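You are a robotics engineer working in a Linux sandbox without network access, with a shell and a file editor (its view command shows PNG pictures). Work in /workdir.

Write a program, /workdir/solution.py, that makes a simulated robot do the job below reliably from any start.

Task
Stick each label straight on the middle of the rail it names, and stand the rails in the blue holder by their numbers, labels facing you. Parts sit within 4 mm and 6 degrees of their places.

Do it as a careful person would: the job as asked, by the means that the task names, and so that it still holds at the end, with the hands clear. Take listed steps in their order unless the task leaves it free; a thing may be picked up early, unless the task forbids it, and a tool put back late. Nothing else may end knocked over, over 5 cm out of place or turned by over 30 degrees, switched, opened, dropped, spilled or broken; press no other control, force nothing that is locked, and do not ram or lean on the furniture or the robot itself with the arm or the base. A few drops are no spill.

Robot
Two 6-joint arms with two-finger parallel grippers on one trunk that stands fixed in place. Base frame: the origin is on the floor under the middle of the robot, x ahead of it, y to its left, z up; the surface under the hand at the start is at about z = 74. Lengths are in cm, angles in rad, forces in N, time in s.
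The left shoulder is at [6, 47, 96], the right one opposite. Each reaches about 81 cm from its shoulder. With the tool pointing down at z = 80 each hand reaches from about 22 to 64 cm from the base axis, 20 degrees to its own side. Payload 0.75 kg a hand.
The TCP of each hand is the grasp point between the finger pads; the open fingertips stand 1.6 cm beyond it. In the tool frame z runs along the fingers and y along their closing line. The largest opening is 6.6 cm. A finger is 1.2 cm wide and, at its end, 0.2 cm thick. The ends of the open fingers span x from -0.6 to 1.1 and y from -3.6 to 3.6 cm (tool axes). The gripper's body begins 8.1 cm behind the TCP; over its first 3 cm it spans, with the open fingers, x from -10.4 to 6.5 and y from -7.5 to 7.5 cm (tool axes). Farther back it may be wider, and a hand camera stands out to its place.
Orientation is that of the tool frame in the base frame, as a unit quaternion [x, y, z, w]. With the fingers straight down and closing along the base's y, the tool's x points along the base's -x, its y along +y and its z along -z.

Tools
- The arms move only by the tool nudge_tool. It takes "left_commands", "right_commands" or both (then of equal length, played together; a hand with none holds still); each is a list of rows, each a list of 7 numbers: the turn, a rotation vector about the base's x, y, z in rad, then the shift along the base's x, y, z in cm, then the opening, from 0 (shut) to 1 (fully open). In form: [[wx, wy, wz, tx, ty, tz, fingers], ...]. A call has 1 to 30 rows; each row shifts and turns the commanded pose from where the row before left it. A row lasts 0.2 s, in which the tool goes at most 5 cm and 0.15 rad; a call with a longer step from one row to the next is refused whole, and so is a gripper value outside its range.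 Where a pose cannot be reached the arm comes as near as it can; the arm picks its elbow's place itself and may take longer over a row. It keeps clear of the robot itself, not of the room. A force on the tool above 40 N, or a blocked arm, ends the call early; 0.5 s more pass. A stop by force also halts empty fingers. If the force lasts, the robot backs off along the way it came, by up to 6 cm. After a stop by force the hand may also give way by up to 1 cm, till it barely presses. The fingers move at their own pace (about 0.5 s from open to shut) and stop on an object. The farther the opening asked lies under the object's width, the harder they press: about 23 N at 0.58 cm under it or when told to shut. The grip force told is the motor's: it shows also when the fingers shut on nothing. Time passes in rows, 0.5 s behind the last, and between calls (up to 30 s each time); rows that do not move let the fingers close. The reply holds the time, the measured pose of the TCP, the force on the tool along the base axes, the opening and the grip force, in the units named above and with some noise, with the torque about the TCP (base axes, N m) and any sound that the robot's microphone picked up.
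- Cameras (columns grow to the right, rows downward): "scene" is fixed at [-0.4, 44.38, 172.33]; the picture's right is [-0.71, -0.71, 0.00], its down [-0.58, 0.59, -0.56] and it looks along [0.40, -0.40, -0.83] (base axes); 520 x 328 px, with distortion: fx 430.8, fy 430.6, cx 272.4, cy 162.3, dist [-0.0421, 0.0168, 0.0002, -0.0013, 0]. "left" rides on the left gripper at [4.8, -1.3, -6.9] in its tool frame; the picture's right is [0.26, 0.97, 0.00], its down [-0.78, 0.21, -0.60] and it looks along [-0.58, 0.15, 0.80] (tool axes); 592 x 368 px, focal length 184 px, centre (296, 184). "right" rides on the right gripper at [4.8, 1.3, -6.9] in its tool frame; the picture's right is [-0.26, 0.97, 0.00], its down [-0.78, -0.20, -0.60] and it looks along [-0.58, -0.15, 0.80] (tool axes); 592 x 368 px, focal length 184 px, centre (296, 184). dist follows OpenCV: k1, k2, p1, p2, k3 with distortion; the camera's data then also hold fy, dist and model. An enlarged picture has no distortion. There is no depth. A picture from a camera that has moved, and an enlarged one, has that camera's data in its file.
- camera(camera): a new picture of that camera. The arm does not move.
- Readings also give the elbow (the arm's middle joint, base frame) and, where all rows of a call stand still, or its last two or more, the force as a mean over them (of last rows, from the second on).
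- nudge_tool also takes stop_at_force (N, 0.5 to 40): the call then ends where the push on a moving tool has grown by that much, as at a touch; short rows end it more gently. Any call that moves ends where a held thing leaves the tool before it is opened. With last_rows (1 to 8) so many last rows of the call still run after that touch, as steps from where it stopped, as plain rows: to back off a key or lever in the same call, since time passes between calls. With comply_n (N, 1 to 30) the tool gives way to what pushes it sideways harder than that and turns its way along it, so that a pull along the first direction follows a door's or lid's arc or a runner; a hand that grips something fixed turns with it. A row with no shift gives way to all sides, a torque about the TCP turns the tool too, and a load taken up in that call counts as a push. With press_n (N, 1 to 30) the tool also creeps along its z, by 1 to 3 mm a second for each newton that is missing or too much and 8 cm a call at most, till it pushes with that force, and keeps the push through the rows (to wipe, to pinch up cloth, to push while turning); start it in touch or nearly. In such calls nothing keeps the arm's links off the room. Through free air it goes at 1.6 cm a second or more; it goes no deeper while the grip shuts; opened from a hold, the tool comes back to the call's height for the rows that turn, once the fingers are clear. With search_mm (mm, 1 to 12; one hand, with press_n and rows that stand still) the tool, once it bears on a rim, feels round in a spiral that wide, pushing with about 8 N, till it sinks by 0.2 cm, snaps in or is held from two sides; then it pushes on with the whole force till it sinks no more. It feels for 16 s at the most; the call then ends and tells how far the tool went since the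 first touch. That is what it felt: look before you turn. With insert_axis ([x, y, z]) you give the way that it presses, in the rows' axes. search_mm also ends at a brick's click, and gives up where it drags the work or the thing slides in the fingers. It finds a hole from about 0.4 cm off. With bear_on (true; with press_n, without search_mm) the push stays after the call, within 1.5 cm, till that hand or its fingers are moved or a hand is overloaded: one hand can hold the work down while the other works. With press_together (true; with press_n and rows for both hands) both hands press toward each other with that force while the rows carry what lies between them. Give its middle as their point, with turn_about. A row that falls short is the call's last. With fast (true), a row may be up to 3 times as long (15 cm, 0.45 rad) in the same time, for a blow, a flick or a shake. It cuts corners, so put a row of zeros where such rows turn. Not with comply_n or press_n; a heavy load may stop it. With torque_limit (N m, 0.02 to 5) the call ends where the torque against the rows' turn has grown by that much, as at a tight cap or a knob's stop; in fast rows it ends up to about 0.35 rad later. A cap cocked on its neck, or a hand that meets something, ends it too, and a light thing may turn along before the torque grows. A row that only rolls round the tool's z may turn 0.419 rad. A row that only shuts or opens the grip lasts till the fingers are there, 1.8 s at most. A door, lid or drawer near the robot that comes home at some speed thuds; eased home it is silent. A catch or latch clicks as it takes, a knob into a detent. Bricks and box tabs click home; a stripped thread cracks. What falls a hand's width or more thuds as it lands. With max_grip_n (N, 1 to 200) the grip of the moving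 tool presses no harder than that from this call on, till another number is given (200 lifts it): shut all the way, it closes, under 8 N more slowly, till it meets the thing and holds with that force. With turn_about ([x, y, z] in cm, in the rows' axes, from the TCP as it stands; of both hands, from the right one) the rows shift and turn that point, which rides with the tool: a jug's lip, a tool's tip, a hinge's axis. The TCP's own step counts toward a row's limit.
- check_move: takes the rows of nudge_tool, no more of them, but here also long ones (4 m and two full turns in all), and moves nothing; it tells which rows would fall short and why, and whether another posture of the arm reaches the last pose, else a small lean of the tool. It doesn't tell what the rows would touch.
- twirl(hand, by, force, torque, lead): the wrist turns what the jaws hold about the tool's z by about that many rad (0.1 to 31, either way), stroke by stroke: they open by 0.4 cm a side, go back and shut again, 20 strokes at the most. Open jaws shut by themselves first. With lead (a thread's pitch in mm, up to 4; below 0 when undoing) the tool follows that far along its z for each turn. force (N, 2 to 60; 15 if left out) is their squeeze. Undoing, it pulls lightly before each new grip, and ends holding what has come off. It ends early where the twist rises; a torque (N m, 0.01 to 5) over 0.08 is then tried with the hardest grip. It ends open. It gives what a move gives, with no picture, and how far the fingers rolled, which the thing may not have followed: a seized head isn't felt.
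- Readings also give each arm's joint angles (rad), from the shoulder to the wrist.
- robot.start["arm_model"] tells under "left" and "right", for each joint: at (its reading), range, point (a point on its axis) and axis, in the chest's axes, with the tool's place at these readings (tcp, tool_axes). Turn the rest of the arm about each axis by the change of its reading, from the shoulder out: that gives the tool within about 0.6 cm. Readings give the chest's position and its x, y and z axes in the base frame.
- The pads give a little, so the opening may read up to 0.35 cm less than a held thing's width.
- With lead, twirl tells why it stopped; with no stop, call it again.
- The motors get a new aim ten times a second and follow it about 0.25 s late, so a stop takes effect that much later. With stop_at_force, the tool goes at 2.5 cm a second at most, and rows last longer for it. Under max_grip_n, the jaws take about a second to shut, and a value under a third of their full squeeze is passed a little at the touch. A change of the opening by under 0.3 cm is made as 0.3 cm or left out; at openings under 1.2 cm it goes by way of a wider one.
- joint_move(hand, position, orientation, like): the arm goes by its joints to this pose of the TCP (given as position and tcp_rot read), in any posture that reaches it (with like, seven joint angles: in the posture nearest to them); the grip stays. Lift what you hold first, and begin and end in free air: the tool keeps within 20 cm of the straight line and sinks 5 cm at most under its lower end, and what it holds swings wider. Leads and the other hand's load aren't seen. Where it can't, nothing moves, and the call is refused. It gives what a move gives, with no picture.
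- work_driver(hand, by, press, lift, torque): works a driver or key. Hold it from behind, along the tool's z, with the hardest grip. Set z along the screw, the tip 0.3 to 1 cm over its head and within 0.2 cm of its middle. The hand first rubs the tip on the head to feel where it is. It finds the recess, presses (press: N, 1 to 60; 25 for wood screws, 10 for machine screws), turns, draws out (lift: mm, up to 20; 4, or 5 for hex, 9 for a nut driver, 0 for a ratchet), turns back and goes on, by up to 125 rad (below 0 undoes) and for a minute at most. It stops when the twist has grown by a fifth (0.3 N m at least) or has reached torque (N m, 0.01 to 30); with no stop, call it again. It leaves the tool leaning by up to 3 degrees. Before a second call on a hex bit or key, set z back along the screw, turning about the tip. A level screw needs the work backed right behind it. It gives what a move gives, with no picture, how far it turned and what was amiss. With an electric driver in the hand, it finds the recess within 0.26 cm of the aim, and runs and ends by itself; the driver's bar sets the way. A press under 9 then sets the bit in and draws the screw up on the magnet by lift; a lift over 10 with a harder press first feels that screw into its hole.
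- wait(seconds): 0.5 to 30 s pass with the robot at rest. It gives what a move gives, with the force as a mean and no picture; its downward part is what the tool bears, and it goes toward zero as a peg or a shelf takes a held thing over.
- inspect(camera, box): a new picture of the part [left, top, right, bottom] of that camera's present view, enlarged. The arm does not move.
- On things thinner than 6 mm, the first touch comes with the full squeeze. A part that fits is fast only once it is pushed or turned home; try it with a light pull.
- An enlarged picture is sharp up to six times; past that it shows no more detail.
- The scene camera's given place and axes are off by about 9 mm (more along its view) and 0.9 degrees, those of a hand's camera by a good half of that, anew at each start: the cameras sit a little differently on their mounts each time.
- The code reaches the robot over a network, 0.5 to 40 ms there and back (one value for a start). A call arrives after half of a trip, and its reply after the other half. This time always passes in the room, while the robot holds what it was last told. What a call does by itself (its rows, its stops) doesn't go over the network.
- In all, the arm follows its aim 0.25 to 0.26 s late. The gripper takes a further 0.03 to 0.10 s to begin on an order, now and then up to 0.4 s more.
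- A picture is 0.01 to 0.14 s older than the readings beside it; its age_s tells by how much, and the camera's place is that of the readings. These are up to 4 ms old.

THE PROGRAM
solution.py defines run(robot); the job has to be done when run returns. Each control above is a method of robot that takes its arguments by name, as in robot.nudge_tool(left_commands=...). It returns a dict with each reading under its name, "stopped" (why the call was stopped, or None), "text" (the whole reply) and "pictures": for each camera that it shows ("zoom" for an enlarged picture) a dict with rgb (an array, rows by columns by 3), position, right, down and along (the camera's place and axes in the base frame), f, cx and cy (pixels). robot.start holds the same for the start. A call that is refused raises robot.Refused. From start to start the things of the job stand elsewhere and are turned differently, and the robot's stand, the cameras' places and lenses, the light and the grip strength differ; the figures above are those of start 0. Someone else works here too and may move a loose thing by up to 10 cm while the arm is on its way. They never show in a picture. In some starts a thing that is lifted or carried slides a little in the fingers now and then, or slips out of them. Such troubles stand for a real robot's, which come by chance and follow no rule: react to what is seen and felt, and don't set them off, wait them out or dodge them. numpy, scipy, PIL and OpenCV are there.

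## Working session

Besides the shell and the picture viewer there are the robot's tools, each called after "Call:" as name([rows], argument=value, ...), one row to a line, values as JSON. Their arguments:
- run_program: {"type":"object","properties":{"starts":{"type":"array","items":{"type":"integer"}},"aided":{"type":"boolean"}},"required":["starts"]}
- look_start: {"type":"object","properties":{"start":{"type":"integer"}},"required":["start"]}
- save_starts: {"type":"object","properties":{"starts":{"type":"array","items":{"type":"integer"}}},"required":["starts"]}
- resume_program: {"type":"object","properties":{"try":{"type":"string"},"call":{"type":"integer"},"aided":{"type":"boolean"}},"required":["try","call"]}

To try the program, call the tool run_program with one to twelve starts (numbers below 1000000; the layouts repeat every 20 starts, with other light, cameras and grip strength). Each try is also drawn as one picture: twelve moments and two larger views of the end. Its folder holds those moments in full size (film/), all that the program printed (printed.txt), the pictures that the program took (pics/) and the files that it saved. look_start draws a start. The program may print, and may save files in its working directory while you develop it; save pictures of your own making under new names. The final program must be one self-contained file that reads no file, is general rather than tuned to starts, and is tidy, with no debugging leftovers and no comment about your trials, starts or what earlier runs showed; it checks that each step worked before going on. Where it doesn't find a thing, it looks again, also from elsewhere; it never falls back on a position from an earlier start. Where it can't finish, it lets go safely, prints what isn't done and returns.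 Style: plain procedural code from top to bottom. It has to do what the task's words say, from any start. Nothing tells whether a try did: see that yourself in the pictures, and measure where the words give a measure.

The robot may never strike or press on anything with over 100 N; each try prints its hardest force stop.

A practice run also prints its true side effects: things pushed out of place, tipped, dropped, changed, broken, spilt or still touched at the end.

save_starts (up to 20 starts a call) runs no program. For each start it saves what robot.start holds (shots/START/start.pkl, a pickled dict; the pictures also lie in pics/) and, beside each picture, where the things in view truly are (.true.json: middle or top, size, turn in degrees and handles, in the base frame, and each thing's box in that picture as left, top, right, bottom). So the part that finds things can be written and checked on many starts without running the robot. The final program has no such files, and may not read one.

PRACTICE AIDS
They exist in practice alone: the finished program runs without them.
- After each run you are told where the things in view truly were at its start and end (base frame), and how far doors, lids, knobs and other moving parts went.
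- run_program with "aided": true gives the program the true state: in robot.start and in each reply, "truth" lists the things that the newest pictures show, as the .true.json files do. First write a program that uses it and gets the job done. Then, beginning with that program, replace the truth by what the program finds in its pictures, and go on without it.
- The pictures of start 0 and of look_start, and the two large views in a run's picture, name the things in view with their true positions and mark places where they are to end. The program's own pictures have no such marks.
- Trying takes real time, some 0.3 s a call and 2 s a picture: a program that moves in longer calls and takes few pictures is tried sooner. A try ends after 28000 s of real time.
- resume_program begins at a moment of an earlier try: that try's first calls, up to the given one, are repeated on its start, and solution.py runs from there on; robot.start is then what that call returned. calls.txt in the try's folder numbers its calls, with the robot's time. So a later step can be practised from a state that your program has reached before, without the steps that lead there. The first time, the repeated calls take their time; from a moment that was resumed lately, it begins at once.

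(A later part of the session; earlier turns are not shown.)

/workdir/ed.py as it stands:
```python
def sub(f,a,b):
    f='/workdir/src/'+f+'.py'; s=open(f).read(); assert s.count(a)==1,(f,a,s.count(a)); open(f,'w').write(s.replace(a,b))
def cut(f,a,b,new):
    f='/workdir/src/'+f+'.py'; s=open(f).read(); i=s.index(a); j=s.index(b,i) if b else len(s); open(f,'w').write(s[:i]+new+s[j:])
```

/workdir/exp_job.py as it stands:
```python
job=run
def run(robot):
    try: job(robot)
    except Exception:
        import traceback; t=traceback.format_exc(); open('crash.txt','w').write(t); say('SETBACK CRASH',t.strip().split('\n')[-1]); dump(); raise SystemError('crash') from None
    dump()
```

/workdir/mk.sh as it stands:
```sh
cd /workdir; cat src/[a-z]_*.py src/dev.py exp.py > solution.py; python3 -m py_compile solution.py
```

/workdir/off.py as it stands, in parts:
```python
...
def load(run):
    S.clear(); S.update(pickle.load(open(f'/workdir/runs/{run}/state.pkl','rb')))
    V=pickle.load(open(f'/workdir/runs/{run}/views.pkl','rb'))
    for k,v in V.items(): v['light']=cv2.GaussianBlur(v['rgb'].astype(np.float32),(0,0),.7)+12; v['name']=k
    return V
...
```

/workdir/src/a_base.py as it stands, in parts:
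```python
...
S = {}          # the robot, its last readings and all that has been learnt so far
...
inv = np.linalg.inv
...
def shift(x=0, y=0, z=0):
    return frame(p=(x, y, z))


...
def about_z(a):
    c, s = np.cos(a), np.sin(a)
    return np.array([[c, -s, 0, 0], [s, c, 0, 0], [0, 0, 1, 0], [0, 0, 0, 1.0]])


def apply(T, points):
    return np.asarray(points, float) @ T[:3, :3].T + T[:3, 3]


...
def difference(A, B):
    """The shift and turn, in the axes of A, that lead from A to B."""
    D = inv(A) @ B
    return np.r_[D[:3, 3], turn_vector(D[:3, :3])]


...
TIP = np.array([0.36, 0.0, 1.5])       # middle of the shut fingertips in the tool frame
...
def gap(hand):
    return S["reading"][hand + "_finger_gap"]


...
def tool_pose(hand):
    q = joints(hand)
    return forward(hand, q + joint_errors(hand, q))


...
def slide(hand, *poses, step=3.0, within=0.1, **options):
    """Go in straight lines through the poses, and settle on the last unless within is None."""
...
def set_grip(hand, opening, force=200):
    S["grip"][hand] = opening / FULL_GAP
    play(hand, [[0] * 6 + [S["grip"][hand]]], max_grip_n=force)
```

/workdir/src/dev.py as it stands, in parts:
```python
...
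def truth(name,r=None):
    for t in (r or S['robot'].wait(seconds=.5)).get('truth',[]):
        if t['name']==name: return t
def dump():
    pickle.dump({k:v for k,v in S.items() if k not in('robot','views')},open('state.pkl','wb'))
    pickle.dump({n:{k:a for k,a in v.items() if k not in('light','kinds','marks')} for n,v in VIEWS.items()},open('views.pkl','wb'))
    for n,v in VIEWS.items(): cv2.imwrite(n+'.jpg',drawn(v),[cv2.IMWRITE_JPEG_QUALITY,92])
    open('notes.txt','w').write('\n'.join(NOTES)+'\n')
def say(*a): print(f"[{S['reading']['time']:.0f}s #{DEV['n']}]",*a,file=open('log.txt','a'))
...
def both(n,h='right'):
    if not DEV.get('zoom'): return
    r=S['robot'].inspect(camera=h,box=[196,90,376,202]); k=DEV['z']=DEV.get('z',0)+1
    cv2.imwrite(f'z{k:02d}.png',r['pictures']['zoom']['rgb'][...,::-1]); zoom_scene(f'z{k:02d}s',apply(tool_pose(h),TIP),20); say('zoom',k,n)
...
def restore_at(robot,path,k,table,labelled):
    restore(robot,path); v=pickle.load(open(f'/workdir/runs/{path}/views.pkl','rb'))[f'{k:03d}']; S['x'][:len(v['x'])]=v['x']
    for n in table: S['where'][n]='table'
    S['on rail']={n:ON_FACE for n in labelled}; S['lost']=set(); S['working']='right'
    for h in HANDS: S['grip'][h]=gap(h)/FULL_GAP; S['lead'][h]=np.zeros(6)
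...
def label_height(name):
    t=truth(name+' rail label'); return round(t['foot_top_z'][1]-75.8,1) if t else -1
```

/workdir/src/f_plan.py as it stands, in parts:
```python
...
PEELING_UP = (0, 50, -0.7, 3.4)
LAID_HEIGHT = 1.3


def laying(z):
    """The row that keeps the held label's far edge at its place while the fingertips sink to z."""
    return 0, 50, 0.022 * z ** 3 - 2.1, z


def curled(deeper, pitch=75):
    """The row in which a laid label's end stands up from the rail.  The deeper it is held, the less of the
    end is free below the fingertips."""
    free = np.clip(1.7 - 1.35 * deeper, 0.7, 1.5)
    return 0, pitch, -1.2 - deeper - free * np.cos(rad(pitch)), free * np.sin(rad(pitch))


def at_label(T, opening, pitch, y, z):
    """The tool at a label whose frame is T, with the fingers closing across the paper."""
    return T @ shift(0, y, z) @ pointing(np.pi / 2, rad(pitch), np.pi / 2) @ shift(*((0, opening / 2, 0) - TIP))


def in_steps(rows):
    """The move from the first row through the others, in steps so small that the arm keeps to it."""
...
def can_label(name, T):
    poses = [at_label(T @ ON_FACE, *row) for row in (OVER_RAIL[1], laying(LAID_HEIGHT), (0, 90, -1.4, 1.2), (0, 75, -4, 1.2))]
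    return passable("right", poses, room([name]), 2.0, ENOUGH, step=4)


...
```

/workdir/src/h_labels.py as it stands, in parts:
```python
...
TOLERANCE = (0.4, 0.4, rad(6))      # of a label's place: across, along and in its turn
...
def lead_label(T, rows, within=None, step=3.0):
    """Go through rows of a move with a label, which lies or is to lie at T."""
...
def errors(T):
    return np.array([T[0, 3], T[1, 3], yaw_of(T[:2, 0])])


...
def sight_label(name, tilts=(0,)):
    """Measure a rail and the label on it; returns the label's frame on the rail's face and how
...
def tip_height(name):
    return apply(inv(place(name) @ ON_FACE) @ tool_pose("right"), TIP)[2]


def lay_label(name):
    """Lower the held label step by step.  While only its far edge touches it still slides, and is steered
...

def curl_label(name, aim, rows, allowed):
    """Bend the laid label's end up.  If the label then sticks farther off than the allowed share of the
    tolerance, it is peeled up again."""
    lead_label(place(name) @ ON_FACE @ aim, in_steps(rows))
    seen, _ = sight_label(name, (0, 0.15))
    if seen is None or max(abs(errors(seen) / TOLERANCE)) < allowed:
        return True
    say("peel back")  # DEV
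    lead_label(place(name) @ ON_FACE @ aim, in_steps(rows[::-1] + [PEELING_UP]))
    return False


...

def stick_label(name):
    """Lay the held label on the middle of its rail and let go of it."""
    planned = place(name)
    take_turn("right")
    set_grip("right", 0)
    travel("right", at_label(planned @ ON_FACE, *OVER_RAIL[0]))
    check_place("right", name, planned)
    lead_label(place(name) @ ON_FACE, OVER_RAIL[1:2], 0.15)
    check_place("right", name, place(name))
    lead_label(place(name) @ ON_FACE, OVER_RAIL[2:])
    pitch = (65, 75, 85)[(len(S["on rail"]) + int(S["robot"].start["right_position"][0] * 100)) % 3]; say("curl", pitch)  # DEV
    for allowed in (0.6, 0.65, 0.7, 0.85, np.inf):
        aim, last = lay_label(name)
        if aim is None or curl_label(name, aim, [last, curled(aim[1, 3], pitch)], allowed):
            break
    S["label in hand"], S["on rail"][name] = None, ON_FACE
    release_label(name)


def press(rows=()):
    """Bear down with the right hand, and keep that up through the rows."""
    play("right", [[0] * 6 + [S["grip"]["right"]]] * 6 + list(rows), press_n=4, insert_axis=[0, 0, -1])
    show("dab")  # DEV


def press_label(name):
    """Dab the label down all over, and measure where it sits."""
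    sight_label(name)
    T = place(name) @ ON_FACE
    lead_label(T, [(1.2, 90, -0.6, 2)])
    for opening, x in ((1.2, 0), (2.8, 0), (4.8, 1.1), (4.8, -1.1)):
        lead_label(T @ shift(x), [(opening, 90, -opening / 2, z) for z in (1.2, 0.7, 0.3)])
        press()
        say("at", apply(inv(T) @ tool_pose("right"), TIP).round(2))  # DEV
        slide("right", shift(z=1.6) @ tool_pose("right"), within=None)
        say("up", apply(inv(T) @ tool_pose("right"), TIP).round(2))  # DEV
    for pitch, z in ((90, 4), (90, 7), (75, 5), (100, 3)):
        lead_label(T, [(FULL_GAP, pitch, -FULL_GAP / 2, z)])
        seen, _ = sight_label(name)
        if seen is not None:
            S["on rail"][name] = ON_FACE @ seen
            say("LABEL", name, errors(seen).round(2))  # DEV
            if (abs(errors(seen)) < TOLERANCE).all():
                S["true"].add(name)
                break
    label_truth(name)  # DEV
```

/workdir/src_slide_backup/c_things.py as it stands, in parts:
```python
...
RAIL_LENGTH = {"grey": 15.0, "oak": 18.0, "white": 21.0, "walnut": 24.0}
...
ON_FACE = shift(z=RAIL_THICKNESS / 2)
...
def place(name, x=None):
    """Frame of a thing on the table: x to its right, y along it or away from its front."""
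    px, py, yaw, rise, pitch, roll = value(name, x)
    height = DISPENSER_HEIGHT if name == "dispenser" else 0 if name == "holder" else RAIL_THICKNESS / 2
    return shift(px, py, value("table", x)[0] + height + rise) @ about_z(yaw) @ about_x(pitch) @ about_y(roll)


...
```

```bash
cd /workdir && cat mont.py | head -30; ls runs/116_start181 | head -40; python3 - <<'EOF'
import cv2,numpy as np
ims=[cv2.resize(cv2.imread(f'/workdir/runs/{r}/{n}.png'),(480,300)) for r in ('115_start192','116_start181') for n in ('z01','z01s','z02s')]
cv2.imwrite('/workdir/v/m1.png',np.vstack([np.hstack(ims[:3]),np.hstack(ims[3:])]))
EOF
```

```text
import cv2,numpy as np,sys,glob
cols=int(sys.argv[1]); W=int(sys.argv[2]); ims=[]
for a in sys.argv[3:]:
    r,ks=a.split(':'); r=glob.glob(f'runs/{r}')[0]
    for k in ks.split(','):
        im=cv2.resize(cv2.imread(f'{r}/{int(k):03d}.jpg' if k.isdigit() else f'{r}/{k}.png'),(W,int(W*.622)),interpolation=cv2.INTER_AREA); cv2.putText(im,r[-3:]+'#'+k,(3,14),0,.5,(0,255,255)); ims.append(im)
ims+=[ims[0]*0]*(-len(ims)%cols)
cv2.imwrite('v/m1.png',np.vstack([np.hstack(ims[k:k+cols]) for k in range(0,len(ims),cols)]))
calls.txt
film
film.png
log.txt
pics
printed.txt
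solution.py
z01.png
z01s.png
z02.png
z02s.png
```

View /workdir/v/m1.png

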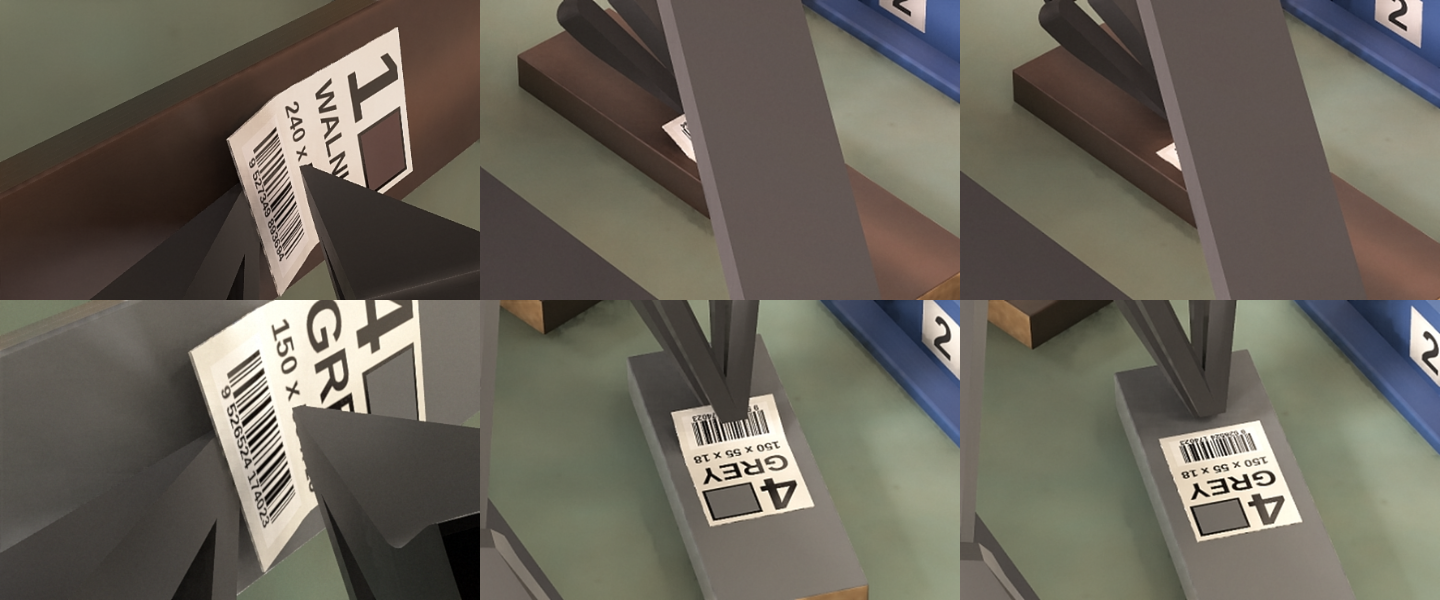

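Call:
resume_program(try="096_start185", call=142, aided=true)

```text
start 185: the program ran to its end; ended at 233 s after 41 calls; force stops 0; side effects: none; picture: runs/117_start185/film.png
truly, at the start (base frame, cm): walnut rail middle [29.4, 9.4, 74.9], turned -88.0 degrees; walnut rail label middle [29.8, -47.3, 81.6], turned -83.0 degrees; white rail middle [42.6, 31.5, 74.9], turned -116.0 degrees; white rail label middle [28.5, -35.3, 81.6], turned -83.0 degrees; oak rail middle [23.7, 17.0, 74.9], turned -91.0 degrees; oak rail label middle [30.5, -53.2, 81.6], turned -83.0 degrees; grey rail middle [26.9, -15.8, 74.9], turned -60.0 degrees; grey rail label middle [29.1, -41.3, 81.6], turned -83.0 degrees; labelling leaflet middle [65.6, -10.5, 87.3], turned -80.0 degrees; ribbon box middle [75.0, 29.0, 76.5], turned -100.0 degrees; part label dispenser middle [33.6, -43.8, 77.7], turned -83.0 degrees
truly, at the end (base frame, cm): walnut rail middle [29.4, 9.4, 74.9], turned -88.0 degrees; walnut rail label middle [29.8, -47.3, 81.6], turned -83.0 degrees; white rail middle [42.6, 31.5, 74.9], turned -116.0 degrees; white rail label middle [28.5, -35.3, 81.6], turned -83.0 degrees; oak rail middle [23.7, 17.0, 74.9], turned -91.0 degrees; oak rail label middle [30.5, -53.2, 81.6], turned -83.0 degrees; grey rail middle [28.1, -12.7, 74.9], turned -180.0 degrees; grey rail label middle [28.3, -12.6, 75.8], turned 180.0 degrees; part label dispenser middle [33.6, -43.8, 77.7], turned -83.0 degrees; labelling leaflet middle [65.6, -10.5, 87.3], turned -80.0 degrees
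laid -150,125|0,3 r2 h23 t14 f2;low -161,88|1,3 r4 h20 t5 f2;open -187,28|2,2 r5 h13 t4 f2; -193,16|-1,0 r5 h13 t14 f-2;down -178,12|0,0 r5 h13 t14 f3; -218,22|-0,0 r5 h11 t11 f2; -218,22|0,0 r5 h11 t11 f2; -218,22|1,0 r5 h11 t11 f2;up -370,132|-2,0 r5 h1 t0 f-4;
```

Call:
resume_program(try="105_start193", call=143, aided=true)

```text
start 193: the program ran to its end; ended at 231 s after 41 calls; force stops 0; side effects: none; picture: runs/118_start193/film.png
truly, at the start (base frame, cm): walnut rail middle [45.9, 2.1, 74.9], turned -90.0 degrees; walnut rail label middle [49.4, -55.0, 81.6], turned -70.0 degrees; white rail middle [57.2, 26.4, 74.9], turned -118.0 degrees; white rail label middle [45.3, -43.8, 81.6], turned -70.0 degrees; oak rail middle [34.2, 14.1, 74.9], turned 77.0 degrees; oak rail label middle [51.5, -60.7, 81.6], turned -70.0 degrees; grey rail middle [39.1, -6.4, 74.9], turned -85.0 degrees; grey rail label middle [47.4, -49.4, 81.6], turned -70.0 degrees
truly, at the end (base frame, cm): walnut rail middle [45.9, 2.1, 74.9], turned -90.0 degrees; walnut rail label middle [49.4, -55.0, 81.5], turned -70.0 degrees; white rail middle [57.2, 26.4, 74.9], turned -118.0 degrees; white rail label middle [45.3, -43.8, 81.5], turned -70.0 degrees; oak rail middle [34.2, 14.1, 74.9], turned 77.0 degrees; oak rail label middle [51.5, -60.7, 81.5], turned -70.0 degrees; grey rail middle [37.5, -18.3, 74.9], turned 180.0 degrees; grey rail label middle [37.5, -18.4, 75.8], turned 179.0 degrees; labelling leaflet middle [74.7, -9.7, 87.3], turned -85.0 degrees; part label dispenser middle [52.3, -50.8, 77.7], turned -70.0 degrees
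laid -142,130|13,4 r-0 h22 t14 f2;low -146,64|14,0 r-0 h16 t0 f1;open -184,24|12,0 r-2 h11 t0 f-2; -169,16|30,0 r-3 h10 t0 f4;down -178,19|33,0 r-3 h10 t0 f4; -241,18|30,0 r-2 h5 t0 f6; -297,18|19,0 r-1 h1 t0 f7; -314,16|41,0 r-3 h1 t0 f8;up -399,146|14,0 r-2 h1 t0 f-5;
```

Call:
resume_program(try="096_start183", call=141, aided=true)

```text
start 183: the program ran to its end; ended at 230 s after 40 calls; force stops 0; side effects: none; picture: runs/119_start183/film.png
truly, at the start (base frame, cm): walnut rail middle [43.4, -1.5, 74.9], turned -97.0 degrees; walnut rail label middle [35.6, -46.2, 81.6], turned -67.0 degrees; white rail middle [51.2, 17.5, 74.9], turned -88.0 degrees; white rail label middle [31.0, -35.1, 81.6], turned -67.0 degrees; oak rail middle [38.2, 8.6, 74.9], turned -89.0 degrees; oak rail label middle [37.9, -51.8, 81.6], turned -67.0 degrees; grey rail middle [36.5, -17.1, 74.9], turned 59.0 degrees; grey rail label middle [33.3, -40.7, 81.6], turned -67.0 degrees; part label dispenser middle [38.3, -41.9, 77.7], turned -67.0 degrees; labelling leaflet middle [71.6, -32.8, 87.3], turned -82.0 degrees
truly, at the end (base frame, cm): walnut rail middle [43.4, -1.5, 74.9], turned -97.0 degrees; walnut rail label middle [35.6, -46.2, 81.6], turned -67.0 degrees; white rail middle [51.2, 17.5, 74.9], turned -88.0 degrees; white rail label middle [31.0, -35.1, 81.6], turned -67.0 degrees; oak rail middle [38.2, 8.6, 74.9], turned -89.0 degrees; oak rail label middle [37.9, -51.8, 81.6], turned -67.0 degrees; grey rail middle [33.0, -15.6, 74.9], turned -14.0 degrees; grey rail label middle [33.1, -15.7, 75.8], turned 166.0 degrees; part label dispenser middle [38.3, -41.9, 77.7], turned -67.0 degrees; labelling leaflet middle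 [71.6, -32.8, 87.3], turned -82.0 degrees
laid -183,124|10,5 r1 h20 t0 f1;low -193,111|11,0 r2 h17 t0 f8;open -240,18|15,0 r4 h9 t0 f3; -244,8|13,0 r6 h7 t0 f-4;down -248,11|15,0 r8 h7 t7 f4; -281,23|16,0 r8 h4 t4 f2; -341,19|18,0 r8 h1 t0 f2; -382,6|17,0 r8 h1 t0 f2;up -429,135|13,0 r8 h1 t0 f-4;
```

```bash
cd /workdir && cat ed.py && cat > e2.py <<'EOF'
from ed import *
cut('f_plan','def curled(','def at_label(','''def letting_go(deeper):
    """The row in which the fold of a laid label's held end touches the rail: the deeper the hold, the lower it
    is.  Then the rows that take the parted fingers down onto the rail and back from under the label."""
    z = np.clip(1.3 - deeper, 0.55, 1.15)
    return (0, 50, -2.1, z), [(PARTED, 50, *point) for point in ((-2.58, z - 0.4), (-2.7, 0), (-3.2, 0.25), (-4.8, 0.4))]


''')
sub('f_plan','LAID_HEIGHT = 1.3\n','LAID_HEIGHT = 1.3\nPARTED = 1.25                   # the least opening that the fingers take without a detour\n')
sub('f_plan','(0, 90, -1.4, 1.2), (0, 75, -4, 1.2))','(0, 50, -4, 1), (0, 90, -1.4, 1.2))')
cut('h_labels','def curl_label(','def stick_label(','''def lower_label(name, aim, rows, allowed):
    """Bring the rest of the laid label down.  If it then sticks farther off than the allowed share of the
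    tolerance, it is peeled up again."""
    lead_label(place(name) @ ON_FACE @ aim, in_steps(rows))
    seen, _ = sight_label(name, (0, 0.15))
    if seen is None or max(abs(errors(seen) / TOLERANCE)) < allowed:
        DEV["before"] = (place(name), None if seen is None else errors(seen))  # DEV
        return True
    say("peel back")  # DEV
    lead_label(place(name) @ ON_FACE @ aim, in_steps(rows[::-1] + [PEELING_UP]))
    return False


def release_label(name, aim):
    """Part the fingers: the lower one swings down while the rail holds the label up, and so peels off its glue."""
    T = place(name) @ ON_FACE @ aim
    set_grip("right", PARTED)
    lead_label(T, in_steps(letting_go(aim[1, 3])[1]))
    slide("right", shift(z=2.5) @ tool_pose("right"), within=None)


''')
cut('h_labels','    pitch = (65, 75, 85)','def press(','''    for allowed in (0.6, 0.65, 0.7, 0.85, np.inf):
        aim, last = lay_label(name)
        if aim is None or lower_label(name, aim, [last, letting_go(aim[1, 3])[0]], allowed):
            break
    S["label in hand"], S["on rail"][name] = None, ON_FACE
    if aim is not None:
        release_label(name, aim)


''')
sub('h_labels','''    sight_label(name)
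    T = place(name) @ ON_FACE
''','''    seen, _ = sight_label(name)
    say("RELEASE", name, difference(DEV["before"][0], place(name))[:2].round(1), DEV["before"][1] is not None and DEV["before"][1].round(2), seen is not None and errors(seen).round(2), label_height(name))  # DEV
    T = place(name) @ ON_FACE
''')
EOF
python3 e2.py && cp exp_job.py exp.py && bash mk.sh && cat sm4.py && grep -n "def in_steps" -A8 src/f_plan.py
```

```text
def sub(f,a,b):
    f='/workdir/src/'+f+'.py'; s=open(f).read(); assert s.count(a)==1,(f,a,s.count(a)); open(f,'w').write(s.replace(a,b))
def cut(f,a,b,new):
    f='/workdir/src/'+f+'.py'; s=open(f).read(); i=s.index(a); j=s.index(b,i) if b else len(s); open(f,'w').write(s[:i]+new+s[j:])
import sys,re,glob
full='-f' in sys.argv
for pat in sys.argv[1:]:
  for d in sorted(glob.glob(f'runs/{pat}*')):
    try: L=open(d+'/log.txt').read().split('\n')
    except: continue
    stage=None; out=[d[5:8]+'_'+d[14:], 'ND%d'%open(d+'/printed.txt').read().count('Not done')]; pins=[]
    for l in L:
        if not l.startswith('['): continue
        t,r=l.split(']',1); r=r.strip(); k=t.split('#')[1]; v=[float(x) for x in re.findall(r'-?\d+\.?\d*',r)]
        if r.startswith('pick'): out+=['\n  #'+k,r[5:8]+r[-2:]]; stage='pick'; n=0
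        if r.startswith('carry'): out.append('c'+r.split()[2][0].upper())
        if r.startswith('raise'): out.append('*'+r.split()[2][0]+'%g'%v[-1])
        if r.startswith('trace') and '|' in r and int(r.split(',')[-1])>15: out.append('loose')
        if r.startswith('depth'): out.append(f'd{v[0]:.1f}')
        if r.startswith('match'):
            m=v; n+=1
            if stage=='go': pins.append(f'{100*m[1]:.0f}'+('?' if m[4]<.75 else ''))
        if r.startswith('sink') and v[0]>.3: out.append(f'sink{v[0]}')
        if r.startswith('STOP'): out.append('<left tool>' if 'left the tool' in r else '<'+r[:60]+'>')
        if r.startswith('curl'): out.append('p'+r[5:])
        if r.startswith('flick'): pins.append('(r%.1f y%.1f z%.1f h%.1f)'%tuple(v))
        if r.startswith('steer'): pins.append('steer')
        if r.startswith('peel'): out+=(pins if stage=='go' else [])+['peel']; stage='lay'; n=1
        if r.startswith('aim'): stage='go'; out.append(f'a{v[1]:.1f}'); pins=[f'|{100*m[1]:.0f}']; pin=True
        if r.startswith('dab') and stage=='go' and pin: pins.append('F'); pin=False
        if r.startswith('LABEL'): out+=(pins if full or max(map(abs,v))>.27 or 'steer' in pins else [])+['=>%g,%g,%g'%tuple(v)]; stage=None; pins=[]
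        if r.startswith('SETBACK'):
            s='<'+r[8:].replace('the ','')[:40]+'>'
            if s!=out[-1]: out+=['#'+k,s]
        if r.startswith('held rail not'): out.append('unmeasured')
    print(*out)
36:def in_steps(rows):
37-    """The move from the first row through the others, in steps so small that the arm keeps to it."""
38-    steps = []
39-    for a, b in zip(rows, rows[1:]):
40-        count = int(max(np.abs(np.subtract(b, a)) / (0.41, 6.1, 0.31, 0.31))) + 1
41-        steps += [(0.4 * round(opening / 0.4), *rest) for opening, *rest in np.linspace(a, b, count + 1)[1:]]
42-    return steps
43-
44-
```

```bash
cd /workdir && cat > sm7.py <<'EOF'
import sys,re,glob
for pat in sys.argv[1:]:
  for d in sorted(glob.glob(f'runs/{pat}*')):
    try: L=open(d+'/log.txt').read().split('\n')
    except: continue
    out=[d[5:8]+'_'+d[14:], 'ND%d'%open(d+'/printed.txt').read().count('Not done')]
    for l in L:
        if not l.startswith('['): continue
        t,r=l.split(']',1); r=r.strip(); k=t.split('#')[1]; v=[float(x) for x in re.findall(r'-?\d+\.?\d*',r)]
        if r.startswith('pick'): out+=['|#'+k+r[5:7]+r[-2:]]
        if r.startswith('carry'): out.append('c'+r.split()[2][0].upper())
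        if r.startswith('shove'): out.append('shove')
        if r.startswith('pushed'): out.append('pushed')
        if r.startswith('raise'): out.append('*')
        if r.startswith('trace') and '|' in r and int(r.split(',')[-1])>15: out.append('loose')
        if r.startswith('STOP'): out.append('<left tool>' if 'left the tool' in r else '<'+r[:60]+'>')
        if r.startswith('peel'): out.append(r.replace(' ',''))
        if r.startswith('aim'): out.append(f'a{10*v[1]:.0f}')
        if r.startswith('RELEASE'): out.append(f"r{10*v[1]:.0f}"+(f" {100*v[3]:.0f}>{100*v[6]:.0f}" if len(v)==9 else r[8:])+(f' H{v[-1]}' if v[-1]>.2 else ''))
        if r.startswith('LABEL'): out.append('=%.0f,%.0f,%.0f'%tuple(100*x for x in v))
        if r.startswith('SETBACK'):
            s='<'+r[8:].replace('the ','')[:40]+'>'
            if s!=out[-1]: out+=['#'+k,s]
        if r.startswith('held rail not'): out.append('unmeasured')
    print(*out)
EOF
```

```text
(no output)
```

Call:
run_program(starts=[120,126,127,131,140,145,192,198], aided=true)

```text
start 120: the program ran to its end; ended at 1222 s after 958 calls; force stops 0; side effects: none; picture: runs/120_start120/film.png
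truly, at the start (base frame, cm): walnut rail middle [40.4, 14.3, 74.9], turned -93.0 degrees; walnut rail label middle [30.7, -40.0, 81.6], turned -115.0 degrees; white rail middle [49.1, 38.4, 74.9], turned -83.0 degrees; white rail label middle [35.8, -29.1, 81.6], turned -115.0 degrees; oak rail middle [37.3, 25.0, 74.9], turned -81.0 degrees; oak rail label middle [28.2, -45.4, 81.6], turned -115.0 degrees; grey rail middle [33.8, -11.0, 74.9], turned -5.0 degrees; grey rail label middle [33.3, -34.6, 81.6], turned -115.0 degrees; labelling leaflet middle [67.5, -6.6, 87.3], turned -85.0 degrees; part label dispenser middle [35.8, -39.0, 77.7], turned -115.0 degrees; ribbon box middle [75.0, 34.0, 76.5], turned -100.0 degrees
truly, at the end (base frame, cm): walnut rail middle [42.1, 2.9, 86.8], turned -90.0 degrees; walnut rail label middle [41.2, 2.9, 86.7], turned -90.0 degrees; white rail middle [42.1, -4.5, 85.3], turned -90.0 degrees; white rail label middle [41.1, -5.2, 90.7], turned -90.0 degrees; oak rail middle [42.0, -11.7, 83.8], turned -90.0 degrees; oak rail label middle [41.1, -11.7, 83.8], turned -90.0 degrees; grey rail middle [42.0, -18.8, 82.3], turned 90.0 degrees; grey rail label middle [41.0, -18.8, 87.3], turned -90.0 degrees; part label dispenser middle [35.8, -39.0, 77.7], turned -115.0 degrees
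Not done: the label was not seen true on the middle of the grey rail.
Not done: the label was not seen true on the middle of the white rail.

start 126: the program ran to its end; ended at 921 s after 843 calls; force stops 0; side effects: none; picture: runs/120_start126/film.png
truly, at the start (base frame, cm): walnut rail middle [36.2, 4.8, 74.9], turned -90.0 degrees; walnut rail label middle [29.6, -52.8, 81.6], turned -85.0 degrees; white rail middle [36.4, 28.5, 74.9], turned -61.0 degrees; white rail label middle [28.5, -40.8, 81.6], turned -85.0 degrees; oak rail middle [37.9, 14.4, 74.9], turned -82.0 degrees; oak rail label middle [30.2, -58.8, 81.6], turned -85.0 degrees; grey rail middle [29.2, -8.7, 74.9], turned -91.0 degrees; grey rail label middle [29.1, -46.8, 81.6], turned -85.0 degrees; labelling leaflet middle [64.7, -21.1, 87.3], turned -89.0 degrees; ribbon box middle [75.0, 24.0, 76.5], turned -100.0 degrees
truly, at the end (base frame, cm): walnut rail middle [42.0, -7.3, 86.8], turned -90.0 degrees; walnut rail label middle [41.1, -7.3, 86.8], turned -90.0 degrees; white rail middle [42.1, -14.5, 85.3], turned 90.0 degrees; white rail label middle [41.1, -14.2, 90.7], turned -90.0 degrees; oak rail middle [41.9, -21.6, 83.8], turned 90.0 degrees; oak rail label middle [41.0, -21.6, 83.7], turned -90.0 degrees; grey rail middle [42.0, -28.9, 82.3], turned -90.0 degrees; grey rail label middle [41.1, -29.0, 82.5], turned -90.0 degrees; part label dispenser middle [33.4, -49.4, 77.7], turned -84.0 degrees
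Not done: the label was not seen true on the middle of the white rail.

start 127: the program ran to its end; ended at 899 s after 846 calls; force stops 0; side effects: none; picture: runs/120_start127/film.png
truly, at the start (base frame, cm): walnut rail middle [42.7, -1.4, 74.9], turned -82.0 degrees; walnut rail label middle [47.3, -62.8, 81.6], turned -87.0 degrees; white rail middle [39.6, 23.9, 74.9], turned 5.0 degrees; white rail label middle [46.7, -50.8, 81.6], turned -87.0 degrees; oak rail middle [43.0, 7.5, 74.9], turned -90.0 degrees; oak rail label middle [47.6, -68.8, 81.6], turned -87.0 degrees; grey rail middle [32.5, -22.0, 74.9], turned 27.0 degrees; grey rail label middle [47.0, -56.8, 81.6], turned -87.0 degrees; labelling leaflet middle [76.0, -23.7, 87.3], turned -75.0 degrees
truly, at the end (base frame, cm): walnut rail middle [52.0, -12.2, 86.8], turned -90.0 degrees; walnut rail label middle [51.1, -12.2, 87.0], turned -90.0 degrees; white rail middle [51.9, -19.3, 85.3], turned 90.0 degrees; white rail label middle [51.0, -19.4, 85.4], turned -90.0 degrees; oak rail middle [52.0, -26.7, 83.8], turned -90.0 degrees; oak rail label middle [51.0, -26.8, 83.7], turned -90.0 degrees; grey rail middle [52.0, -33.7, 82.3], turned 90.0 degrees; grey rail label middle [51.1, -33.8, 84.2], turned -90.0 degrees; part label dispenser middle [51.3, -59.6, 77.7], turned -87.0 degrees
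Not done: the label was not seen true on the middle of the grey rail.

start 131: the program ran to its end; ended at 1302 s after 1056 calls; force stops 1, the hardest at 40 N; side effects: none; picture: runs/120_start131/film.png
truly, at the start (base frame, cm): walnut rail middle [32.2, -9.0, 74.9], turned -81.0 degrees; walnut rail label middle [31.0, -59.3, 81.6], turned -56.0 degrees; white rail middle [43.7, 18.5, 74.9], turned -44.0 degrees; white rail label middle [24.3, -49.3, 81.6], turned -56.0 degrees; oak rail middle [34.2, 1.4, 74.9], turned -100.0 degrees; oak rail label middle [34.3, -64.3, 81.6], turned -56.0 degrees; grey rail middle [27.2, -31.7, 74.9], turned -27.0 degrees; grey rail label middle [27.7, -54.3, 81.6], turned -56.0 degrees; labelling leaflet middle [69.2, -27.3, 87.3], turned -87.0 degrees; part label dispenser middle [32.8, -54.5, 77.7], turned -56.0 degrees
truly, at the end (base frame, cm): walnut rail middle [42.0, -17.3, 86.8], turned -90.0 degrees; walnut rail label middle [41.1, -17.3, 86.9], turned -90.0 degrees; white rail middle [41.9, -24.5, 85.3], turned -90.0 degrees; white rail label middle [41.0, -24.6, 85.4], turned -90.0 degrees; oak rail middle [41.9, -31.7, 83.8], turned -90.0 degrees; oak rail label middle [41.0, -31.7, 83.8], turned -90.0 degrees; grey rail middle [28.6, -24.1, 74.9], turned -167.0 degrees; grey rail label middle [30.4, -28.3, 75.8], turned -164.0 degrees; part label dispenser middle [36.3, -52.2, 77.7], turned -67.0 degrees
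Not done: the label was not seen true on the middle of the grey rail.
Not done: the grey rail is not in the holder.

start 140: the program ran to its end; ended at 1003 s after 911 calls; force stops 0; side effects: none; picture: runs/120_start140/film.png
truly, at the start (base frame, cm): walnut rail middle [40.4, 14.3, 74.9], turned -93.0 degrees; walnut rail label middle [30.7, -40.0, 81.6], turned -115.0 degrees; white rail middle [49.1, 38.4, 74.9], turned -83.0 degrees; white rail label middle [35.8, -29.1, 81.6], turned -115.0 degrees; oak rail middle [37.3, 25.0, 74.9], turned -81.0 degrees; oak rail label middle [28.2, -45.4, 81.6], turned -115.0 degrees; grey rail middle [33.8, -11.0, 74.9], turned -5.0 degrees; grey rail label middle [33.3, -34.6, 81.6], turned -115.0 degrees; part label dispenser middle [35.8, -39.0, 77.7], turned -115.0 degrees; labelling leaflet middle [67.5, -6.6, 87.3], turned -85.0 degrees
truly, at the end (base frame, cm): walnut rail middle [41.9, 2.9, 86.8], turned -90.0 degrees; walnut rail label middle [41.0, 3.0, 86.8], turned -90.0 degrees; white rail middle [42.0, -4.3, 85.3], turned -90.0 degrees; white rail label middle [41.1, -4.4, 85.2], turned -90.0 degrees; oak rail middle [42.0, -11.7, 83.8], turned 90.0 degrees; oak rail label middle [41.1, -11.8, 85.8], turned -90.0 degrees; grey rail middle [42.0, -18.9, 82.3], turned 91.0 degrees; grey rail label middle [41.0, -18.9, 82.9], turned -89.0 degrees; part label dispenser middle [35.8, -39.0, 77.7], turned -115.0 degrees
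Not done: the label was not seen true on the middle of the grey rail.
Not done: the label was not seen true on the middle of the oak rail.

start 145: the program ran to its end; ended at 1007 s after 920 calls; force stops 0; side effects: none; picture: runs/120_start145/film.png
truly, at the start (base frame, cm): walnut rail middle [29.4, 9.4, 74.9], turned -88.0 degrees; walnut rail label middle [29.9, -47.3, 81.6], turned -83.0 degrees; white rail middle [42.6, 31.5, 74.9], turned -116.0 degrees; white rail label middle [28.5, -35.3, 81.6], turned -83.0 degrees; oak rail middle [23.7, 17.0, 74.9], turned -91.0 degrees; oak rail label middle [30.6, -53.2, 81.6], turned -83.0 degrees; grey rail middle [26.9, -15.7, 74.9], turned -60.0 degrees; grey rail label middle [29.2, -41.3, 81.6], turned -83.0 degrees; labelling leaflet middle [65.6, -10.5, 87.3], turned -80.0 degrees; part label dispenser middle [33.6, -43.8, 77.7], turned -83.0 degrees
truly, at the end (base frame, cm): walnut rail middle [42.0, -2.1, 86.8], turned -90.0 degrees; walnut rail label middle [41.1, -2.1, 86.9], turned -90.0 degrees; white rail middle [42.0, -9.4, 85.3], turned -90.0 degrees; white rail label middle [41.0, -9.4, 85.7], turned -90.0 degrees; oak rail middle [41.9, -16.7, 83.8], turned 90.0 degrees; oak rail label middle [41.0, -16.5, 85.7], turned -90.0 degrees; grey rail middle [42.0, -23.9, 82.3], turned -90.0 degrees; grey rail label middle [41.0, -23.9, 82.2], turned -90.0 degrees; part label dispenser middle [33.5, -43.8, 77.7], turned -83.0 degrees
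Not done: the label was not seen true on the middle of the oak rail.

start 192: the program ran to its end; ended at 826 s after 699 calls; force stops 0; side effects: none; picture: runs/120_start192/film.png
truly, at the start (base frame, cm): walnut rail middle [32.8, 8.7, 74.9], turned -90.0 degrees; walnut rail label middle [45.3, -49.6, 81.6], turned -104.0 degrees; white rail middle [32.9, 30.7, 74.9], turned -104.0 degrees; white rail label middle [48.3, -38.0, 81.6], turned -104.0 degrees; oak rail middle [40.4, 16.8, 74.9], turned -93.0 degrees; oak rail label middle [43.8, -55.4, 81.6], turned -104.0 degrees; grey rail middle [26.6, -9.0, 74.9], turned 176.0 degrees; grey rail label middle [46.8, -43.8, 81.6], turned -104.0 degrees; labelling leaflet middle [70.6, -9.1, 87.3], turned -107.0 degrees; ribbon box middle [80.0, 29.0, 76.5], turned -100.0 degrees
truly, at the end (base frame, cm): walnut rail middle [46.9, -2.3, 86.8], turned 90.0 degrees; white rail middle [47.0, -9.4, 85.3], turned -90.0 degrees; white rail label middle [46.1, -9.3, 85.3], turned -90.0 degrees; oak rail middle [32.3, -12.1, 74.9], turned -165.0 degrees; oak rail label middle [46.0, -55.7, 81.5], turned -108.0 degrees; grey rail middle [47.1, -23.7, 82.3], turned -90.0 degrees; grey rail label middle [46.1, -23.7, 82.2], turned -90.0 degrees; part label dispenser middle [50.1, -47.7, 77.7], turned -104.0 degrees
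Not done: the oak rail has no label.
Not done: the oak rail is not in the holder.

start 198: the program ran to its end; ended at 857 s after 780 calls; force stops 0; side effects: none; picture: runs/120_start198/film.png
truly, at the start (base frame, cm): walnut rail middle [36.2, -4.8, 74.9], turned 113.0 degrees; walnut rail label middle [43.7, -56.1, 81.6], turned -97.0 degrees; white rail middle [47.0, 19.1, 74.9], turned -73.0 degrees; white rail label middle [45.2, -44.2, 81.6], turned -97.0 degrees; oak rail middle [37.7, 7.7, 74.9], turned -89.0 degrees; oak rail label middle [43.0, -62.0, 81.6], turned -97.0 degrees; grey rail middle [31.3, -24.4, 74.9], turned 103.0 degrees; grey rail label middle [44.5, -50.1, 81.6], turned -97.0 degrees; labelling leaflet middle [71.3, -15.7, 87.3], turned -99.0 degrees; part label dispenser middle [48.2, -53.6, 77.7], turned -97.0 degrees
truly, at the end (base frame, cm): walnut rail middle [47.0, -12.2, 86.8], turned 90.0 degrees; walnut rail label middle [46.1, -12.2, 86.8], turned -90.0 degrees; white rail middle [47.0, -19.4, 85.3], turned -90.0 degrees; white rail label middle [46.1, -19.4, 85.2], turned -90.0 degrees; oak rail middle [47.0, -26.7, 83.8], turned -90.0 degrees; oak rail label middle [46.1, -26.7, 87.3], turned -90.0 degrees; grey rail middle [47.0, -33.7, 82.3], turned 90.0 degrees; grey rail label middle [46.1, -33.6, 82.2], turned -90.0 degrees; part label dispenser middle [48.2, -53.6, 77.7], turned -97.0 degrees
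Not done: the label was not seen true on the middle of the oak rail.
```

```bash
cd /workdir; python3 sm7.py 120_
```

```text
120_120 ND2 cR |#28gr75 a2 r0grey [0. 0.] [ 0.01 -0.02 -0.01] False 2.8 H2.8 * #72 <can't find grey> cL |#77oa75 a2 r-1 24>11 =8,-3,-1 cR * #104 <no way to handle white rail where it lie> cL cR |#114wa75 a2 r-22 -4>-16 =5,-12,0 cR <left tool> #130 <right arm was stopped on its way> * * #142 <grey is not where it was> * cL #153 <white is not where it was> cL |#158wh55 a3 r-0white [ 0. -0.] [ 0.03 -0.01 -0.01] False 3.3 H3.3 <left tool> cR *
120_126 ND1 cR #25 <grey is not where it was> cR |#32gr75 loose a9 r-2 21>25 =5,19,0 * cL |#63oa65 a4 r-1 -8>-3 =-8,-10,-1 * cL |#92wh75 a2 r0white [0. 0.] [-0.03 -0.11 -0.  ] False 3.2 H3.2 * cL |#130wa65 peel a0 r-3 10>6 =2,1,1 *
120_127 ND1 |#23gr65 a4 r0grey [0. 0.] [ 0.01 -0.04 -0.01] False 3.6 H3.6 =9,185,-0 =9,185,0 =8,186,-0 #39 <right arm can't reach> * cL cR #57 <oak is not where it was> cR |#62oa65 a3 r-1 -8>3 =0,-11,2 * cL |#90wh70 a3 peelback a3 r0 -1>13 =8,1,1 * cR |#130wa65 a1 r-1 12>24 =3,10,1 *
120_131 ND2 cR |#28gr65 a4 r-0grey [-0. -0.] [-0.13 -0.08 -0.01] False 3.3 H3.3 =18,113,-0 =16,111,0 =11,110,1 #43 <right arm can't reach> * #44 <grey is not where it was> * #72 <can't find grey> cL |#77oa65 a5 r-0oak [-0.1 -0. ] False [ 0.03  0.06 -0.01] 0.1 =2,-4,-1 cR * <left tool> #98 <right arm was stopped with oak rail> * cL pushed pushed |#120wh75 a3 r-4 10>-21 =12,14,2 cL * cR |#161wa65 <STOP row 1 (right hand): 40 N (the re [ 32.1 -57.2  84.4] 0.> a2 r-34 8>3 H3.2 =1,4,1 cR * #196 <no way to handle grey rail where it lies>
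120_140 ND2 cR |#28gr75 a5 r-20 2>5 H2.8 =-4,53,-1 =-2,55,-0 =-2,55,-0 =-2,57,-1 * cL |#60oa75 a2 r-26 14>41 H2.6 cR * cL |#100wh55 peel a2 r-1 -0>6 =4,-9,1 cL * cL |#141wa75 a2 r1 5>1 =-9,-9,1 cR *
120_145 ND1 cR |#28gr75 loose a8 r-3 2>2 =3,-12,1 * cL |#57oa65 peel a3 r-9oak [-0.1 -0.9] [ 0.   -0.09 -0.01] False 3.4 H3.4 * cL <left tool> #94 <left arm was stopped with white rail> cL |#100wh70 loose a9 r-4 15>17 H2.9 =5,37,0 cR * cL |#137wa70 a1 r-2 16>6 =3,2,-1 cR <left tool> #153 <right arm was stopped with walnut rail> cR *
120_192 ND2 cR |#28gr65 a1 r0 -2>30 =-8,-8,-1 * cL |#57oa70 #60 <oak label stayed on dispenser> #60 <oak label doesn't stand out from dispens> #60 <no way to handle white rail where it lie> cR |#66wa70 a4 r-2 12>29 =-5,-4,-0 * #89 <oak label doesn't stand out from dispens> cL cR |#99wh65 a3 r-0 18>25 =-9,-7,-1 * #122 <oak label doesn't stand out from dispens>
120_198 ND1 cR |#28gr70 a3 r1 -17>1 H0.5 =-13,-13,0 * cR |#58oa65 a5 r-0oak [ 0. -0.] [0.   0.01 0.01] False 3.4 H3.4 =20,51,-3 =24,58,-3 =20,52,-3 * cL cR |#95wh70 a3 r-1 1>0 =0,-10,1 * cR |#129wa70 a4 r-1 -5>1 =-1,-11,1 *
```

```bash
cd /workdir && head -3 runs/120_start120/calls.txt; cat > cases.py <<'EOF'
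import sys,re,glob,json,os
C=json.load(open('cases.json')) if os.path.exists('cases.json') else {}
for a in sys.argv[1:]:
    pat,want=a.split(':'); d=glob.glob(f'runs/{pat}')[0]; done=[]; stood=[]
    calls=[(int(m[1]),float(m[2])) for l in open(d+'/calls.txt') if (m:=re.match(r'\D*(\d+)\D.*?([\d.]+) s',l))]
    hit=None
    for l in open(d+'/log.txt'):
        m=re.match(r'\[(\d+)s #(\d+)\] (.*)',l)
        if not m: continue
        t,k,r=int(m[1]),int(m[2]),m[3]
        if r.startswith('pick '): name=r.split()[1]
        if r.startswith('raise'): stood.append(r.split()[1])
        if r.startswith('aim') and name==want:
            v=[float(x) for x in re.findall(r'-?\d+\.?\d*',r)]; c=min(calls,key=lambda c:abs(c[1]-t-.3))
            hit=dict(path=d[5:],k=k,name=name,stood=list(stood),aim=v,call=c[0],time=c[1])
    C[a]=hit; print(a,hit['call'],hit['time'],hit['aim'])
json.dump(C,open('cases.json','w'))
EOF
python3 cases.py 120*t120:grey 120*127:grey 120*131:grey 120*140:grey 120*198:oak 120*126:white 120*145:oak
cat > exp_rel.py <<'EOF'
import json
def setup(robot):
    global name,aim
    c=min(json.load(open('/workdir/cases.json')).values(),key=lambda c:abs(c['time']-robot.start['time']))
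    name,a=c['name'],c['aim']
    restore_at(robot,c['path'],c['k'],[n for n in RAIL_LENGTH if n not in c['stood']],c['stood']); S['grip']['right']=0; S['label in hand']=name
    aim=shift(*a[:2])@about_z(a[2]); DEV['r0']=place(name)
def tr(tag=''):
    seen,tilt=sight_label(name,(0,.15,.3,.5)); p=apply(inv(place(name) @ ON_FACE) @ tool_pose("right"), TIP - (0, gap("right") / 2, 0))
    t=truth(name+' rail label',S['reading']); 
    print(tag,f"{100*p[1]:.0f},{100*p[2]:.0f}|"+(f"{100*errors(seen)[1]:.0f},{np.degrees(tilt):.0f}" if seen is not None else '?')+f" r{10*difference(DEV['r0'],place(name))[1]:.0f}"+(f" h{10*(t['foot_top_z'][1]-75.8):.0f} t{t['tilt']:.0f}" if t else '')+f" f{S['reading']['right_ft_force'][2]:.0f}",end=';')
    if DEV.get('zoom'): both(tag)
    return seen is not None and abs(errors(seen)[1])<.5
def go(*rows): lead_label(place(name)@ON_FACE@aim,in_steps(rows))
EOF
cat exp_rel.py - > exp.py <<'EOF'
def run(robot):
    setup(robot); DEV['zoom']=1; tr('laid')
    low,rows=letting_go(aim[1,3])
    go(laying(tip_height(name)),low); tr('low')
    T=place(name)@ON_FACE@aim
    set_grip('right',1.25); tr('open')
    for row in in_steps(rows)[:8]: lead_label(T,[row]); tr()
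EOF
bash mk.sh
```

```text
1 3.0 s nudge_tool
2 7.9 s nudge_tool
3 12.7 s nudge_tool
120*t120:grey 142 201.9 [-0.23, 0.23, 0.01]
120*127:grey 116 176.2 [0.12, 0.37, 0.0]
120*131:grey 139 204.3 [0.09, 0.41, 0.01]
120*140:grey 149 204.9 [-0.24, 0.53, 0.01]
120*198:oak 318 387.0 [0.02, 0.47, 0.01]
120*126:white 535 624.8 [-0.06, 0.18, 0.01]
120*145:oak 343 412.0 [0.09, 0.27, 0.01]
```

Call:
resume_program(try="120_start120", call=142, aided=true)

```text
start 120: the program ran to its end; ended at 227 s after 56 calls; force stops 0; side effects: none; picture: runs/121_start120/film.png
truly, at the start (base frame, cm): walnut rail middle [40.4, 14.3, 74.9], turned -93.0 degrees; walnut rail label middle [30.7, -40.0, 81.6], turned -115.0 degrees; white rail middle [49.1, 38.4, 74.9], turned -83.0 degrees; white rail label middle [35.8, -29.1, 81.6], turned -115.0 degrees; oak rail middle [37.3, 25.0, 74.9], turned -81.0 degrees; oak rail label middle [28.2, -45.4, 81.6], turned -115.0 degrees; grey rail middle [33.8, -11.0, 74.9], turned -5.0 degrees; grey rail label middle [33.3, -34.6, 81.6], turned -115.0 degrees; labelling leaflet middle [67.5, -6.6, 87.3], turned -85.0 degrees; part label dispenser middle [35.8, -39.0, 77.7], turned -115.0 degrees; ribbon box middle [75.0, 34.0, 76.5], turned -100.0 degrees
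truly, at the end (base frame, cm): walnut rail middle [40.4, 14.3, 74.9], turned -93.0 degrees; walnut rail label middle [30.7, -40.0, 81.5], turned -115.0 degrees; white rail middle [49.1, 38.4, 74.9], turned -83.0 degrees; white rail label middle [35.8, -29.1, 81.5], turned -115.0 degrees; oak rail middle [37.3, 25.0, 74.9], turned -81.0 degrees; oak rail label middle [28.2, -45.4, 81.6], turned -115.0 degrees; grey rail middle [28.6, -12.0, 74.9], turned 0.0 degrees; grey rail label middle [28.5, -12.0, 75.8], turned -180.0 degrees; part label dispenser middle [35.8, -39.0, 77.7], turned -115.0 degrees; labelling leaflet middle [67.5, -6.6, 87.3], turned -85.0 degrees
laid -185,136|-2,6 r-1 h19 t4 f2;low -191,105|22,0 r1 h16 t6 f8;open -242,34|4,0 r2 h9 t1 f2; -244,11|8,0 r2 h7 t4 f-3; -248,9|5,0 r3 h7 t2 f-2; -254,15|4,0 r2 h7 t7 f3; -280,22|9,0 r2 h5 t5 f2; -311,32|5,0 r2 h1 t0 f2; -339,26|9,0 r2 h1 t0 f1; -377,37|7,0 r2 h1 t0 f2; -403,35|8,0 r2 h1 t0 f2;
```

Call:
resume_program(try="120_start127", call=116, aided=true)

```text
start 127: the program ran to its end; ended at 200 s after 57 calls; force stops 0; side effects: none; picture: runs/122_start127/film.png
truly, at the start (base frame, cm): walnut rail middle [42.7, -1.4, 74.9], turned -82.0 degrees; walnut rail label middle [47.3, -62.8, 81.6], turned -87.0 degrees; white rail middle [39.6, 23.9, 74.9], turned 5.0 degrees; white rail label middle [46.7, -50.8, 81.6], turned -87.0 degrees; oak rail middle [43.0, 7.5, 74.9], turned -90.0 degrees; oak rail label middle [47.6, -68.8, 81.6], turned -87.0 degrees; grey rail middle [32.5, -22.0, 74.9], turned 27.0 degrees; grey rail label middle [47.0, -56.8, 81.6], turned -87.0 degrees; labelling leaflet middle [76.0, -23.7, 87.3], turned -75.0 degrees
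truly, at the end (base frame, cm): walnut rail middle [42.7, -1.4, 74.9], turned -82.0 degrees; walnut rail label middle [47.3, -62.8, 81.6], turned -87.0 degrees; white rail middle [39.6, 23.9, 74.9], turned 5.0 degrees; white rail label middle [46.7, -50.8, 81.6], turned -87.0 degrees; oak rail middle [43.0, 7.5, 74.9], turned -90.0 degrees; oak rail label middle [47.6, -68.8, 81.6], turned -87.0 degrees; grey rail middle [32.7, -22.0, 74.9], turned 28.0 degrees; grey rail label middle [32.6, -22.0, 75.8], turned -151.0 degrees
laid -176,124|-3,0 r1 h20 t10 f2;low -181,93|-3,0 r0 h16 t1 f4;open -214,49|-3,0 r-1 h12 t0 f0; -233,8|0,0 r2 h8 t0 f4; -228,6|-3,0 r2 h8 t0 f10; -274,8|-4,0 r2 h5 t0 f2; -302,24|2,0 r1 h1 t0 f-1; -340,37|-0,0 r1 h1 t0 f2; -341,6|0,0 r2 h1 t0 f4; -365,9|6,0 r1 h1 t0 f-3; -404,21|-3,0 r2 h1 t0 f-2;
```

Call:
resume_program(try="120_start131", call=139, aided=true)

```text
start 131: the program ran to its end; ended at 228 s after 56 calls; force stops 0; side effects: none; picture: runs/123_start131/film.png
truly, at the start (base frame, cm): walnut rail middle [32.2, -9.0, 74.9], turned -81.0 degrees; walnut rail label middle [31.0, -59.3, 81.6], turned -56.0 degrees; white rail middle [43.7, 18.5, 74.9], turned -44.0 degrees; white rail label middle [24.3, -49.3, 81.6], turned -56.0 degrees; oak rail middle [34.2, 1.4, 74.9], turned -100.0 degrees; oak rail label middle [34.3, -64.3, 81.6], turned -56.0 degrees; grey rail middle [27.2, -31.7, 74.9], turned -27.0 degrees; grey rail label middle [27.7, -54.3, 81.6], turned -56.0 degrees; labelling leaflet middle [69.2, -27.3, 87.3], turned -87.0 degrees; part label dispenser middle [32.8, -54.5, 77.7], turned -56.0 degrees
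truly, at the end (base frame, cm): walnut rail middle [32.2, -9.0, 74.9], turned -81.0 degrees; walnut rail label middle [31.0, -59.3, 81.6], turned -56.0 degrees; white rail middle [43.7, 18.5, 74.9], turned -44.0 degrees; white rail label middle [24.3, -49.3, 81.6], turned -56.0 degrees; oak rail middle [34.2, 1.4, 74.9], turned -100.0 degrees; oak rail label middle [34.3, -64.3, 81.6], turned -56.0 degrees; grey rail middle [29.6, -25.8, 74.9], turned -163.0 degrees; grey rail label middle [29.7, -25.7, 76.4], turned -163.0 degrees; part label dispenser middle [32.8, -54.5, 77.7], turned -56.0 degrees; labelling leaflet middle [69.2, -27.3, 87.3], turned -87.0 degrees
laid -193,109|-7,1 r3 h18 t5 f2;low -188,87|-7,0 r5 h16 t0 f1;open -228,42|-11,0 r5 h12 t0 f-1; -235,23|-8,0 r7 h10 t0 f2; -229,22|-8,0 r7 h10 t0 f1; -229,22|-9,0 r7 h10 t0 f1; -233,18|-10,0 r3 h9 t0 f1; -234,23|-6,0 r-1 h10 t0 f1; -244,41|-8,0 r-4 h11 t14 f2; -250,31|-17,0 r-7 h11 t13 f2; -245,43|-15,0 r-11 h12 t15 f0;
```

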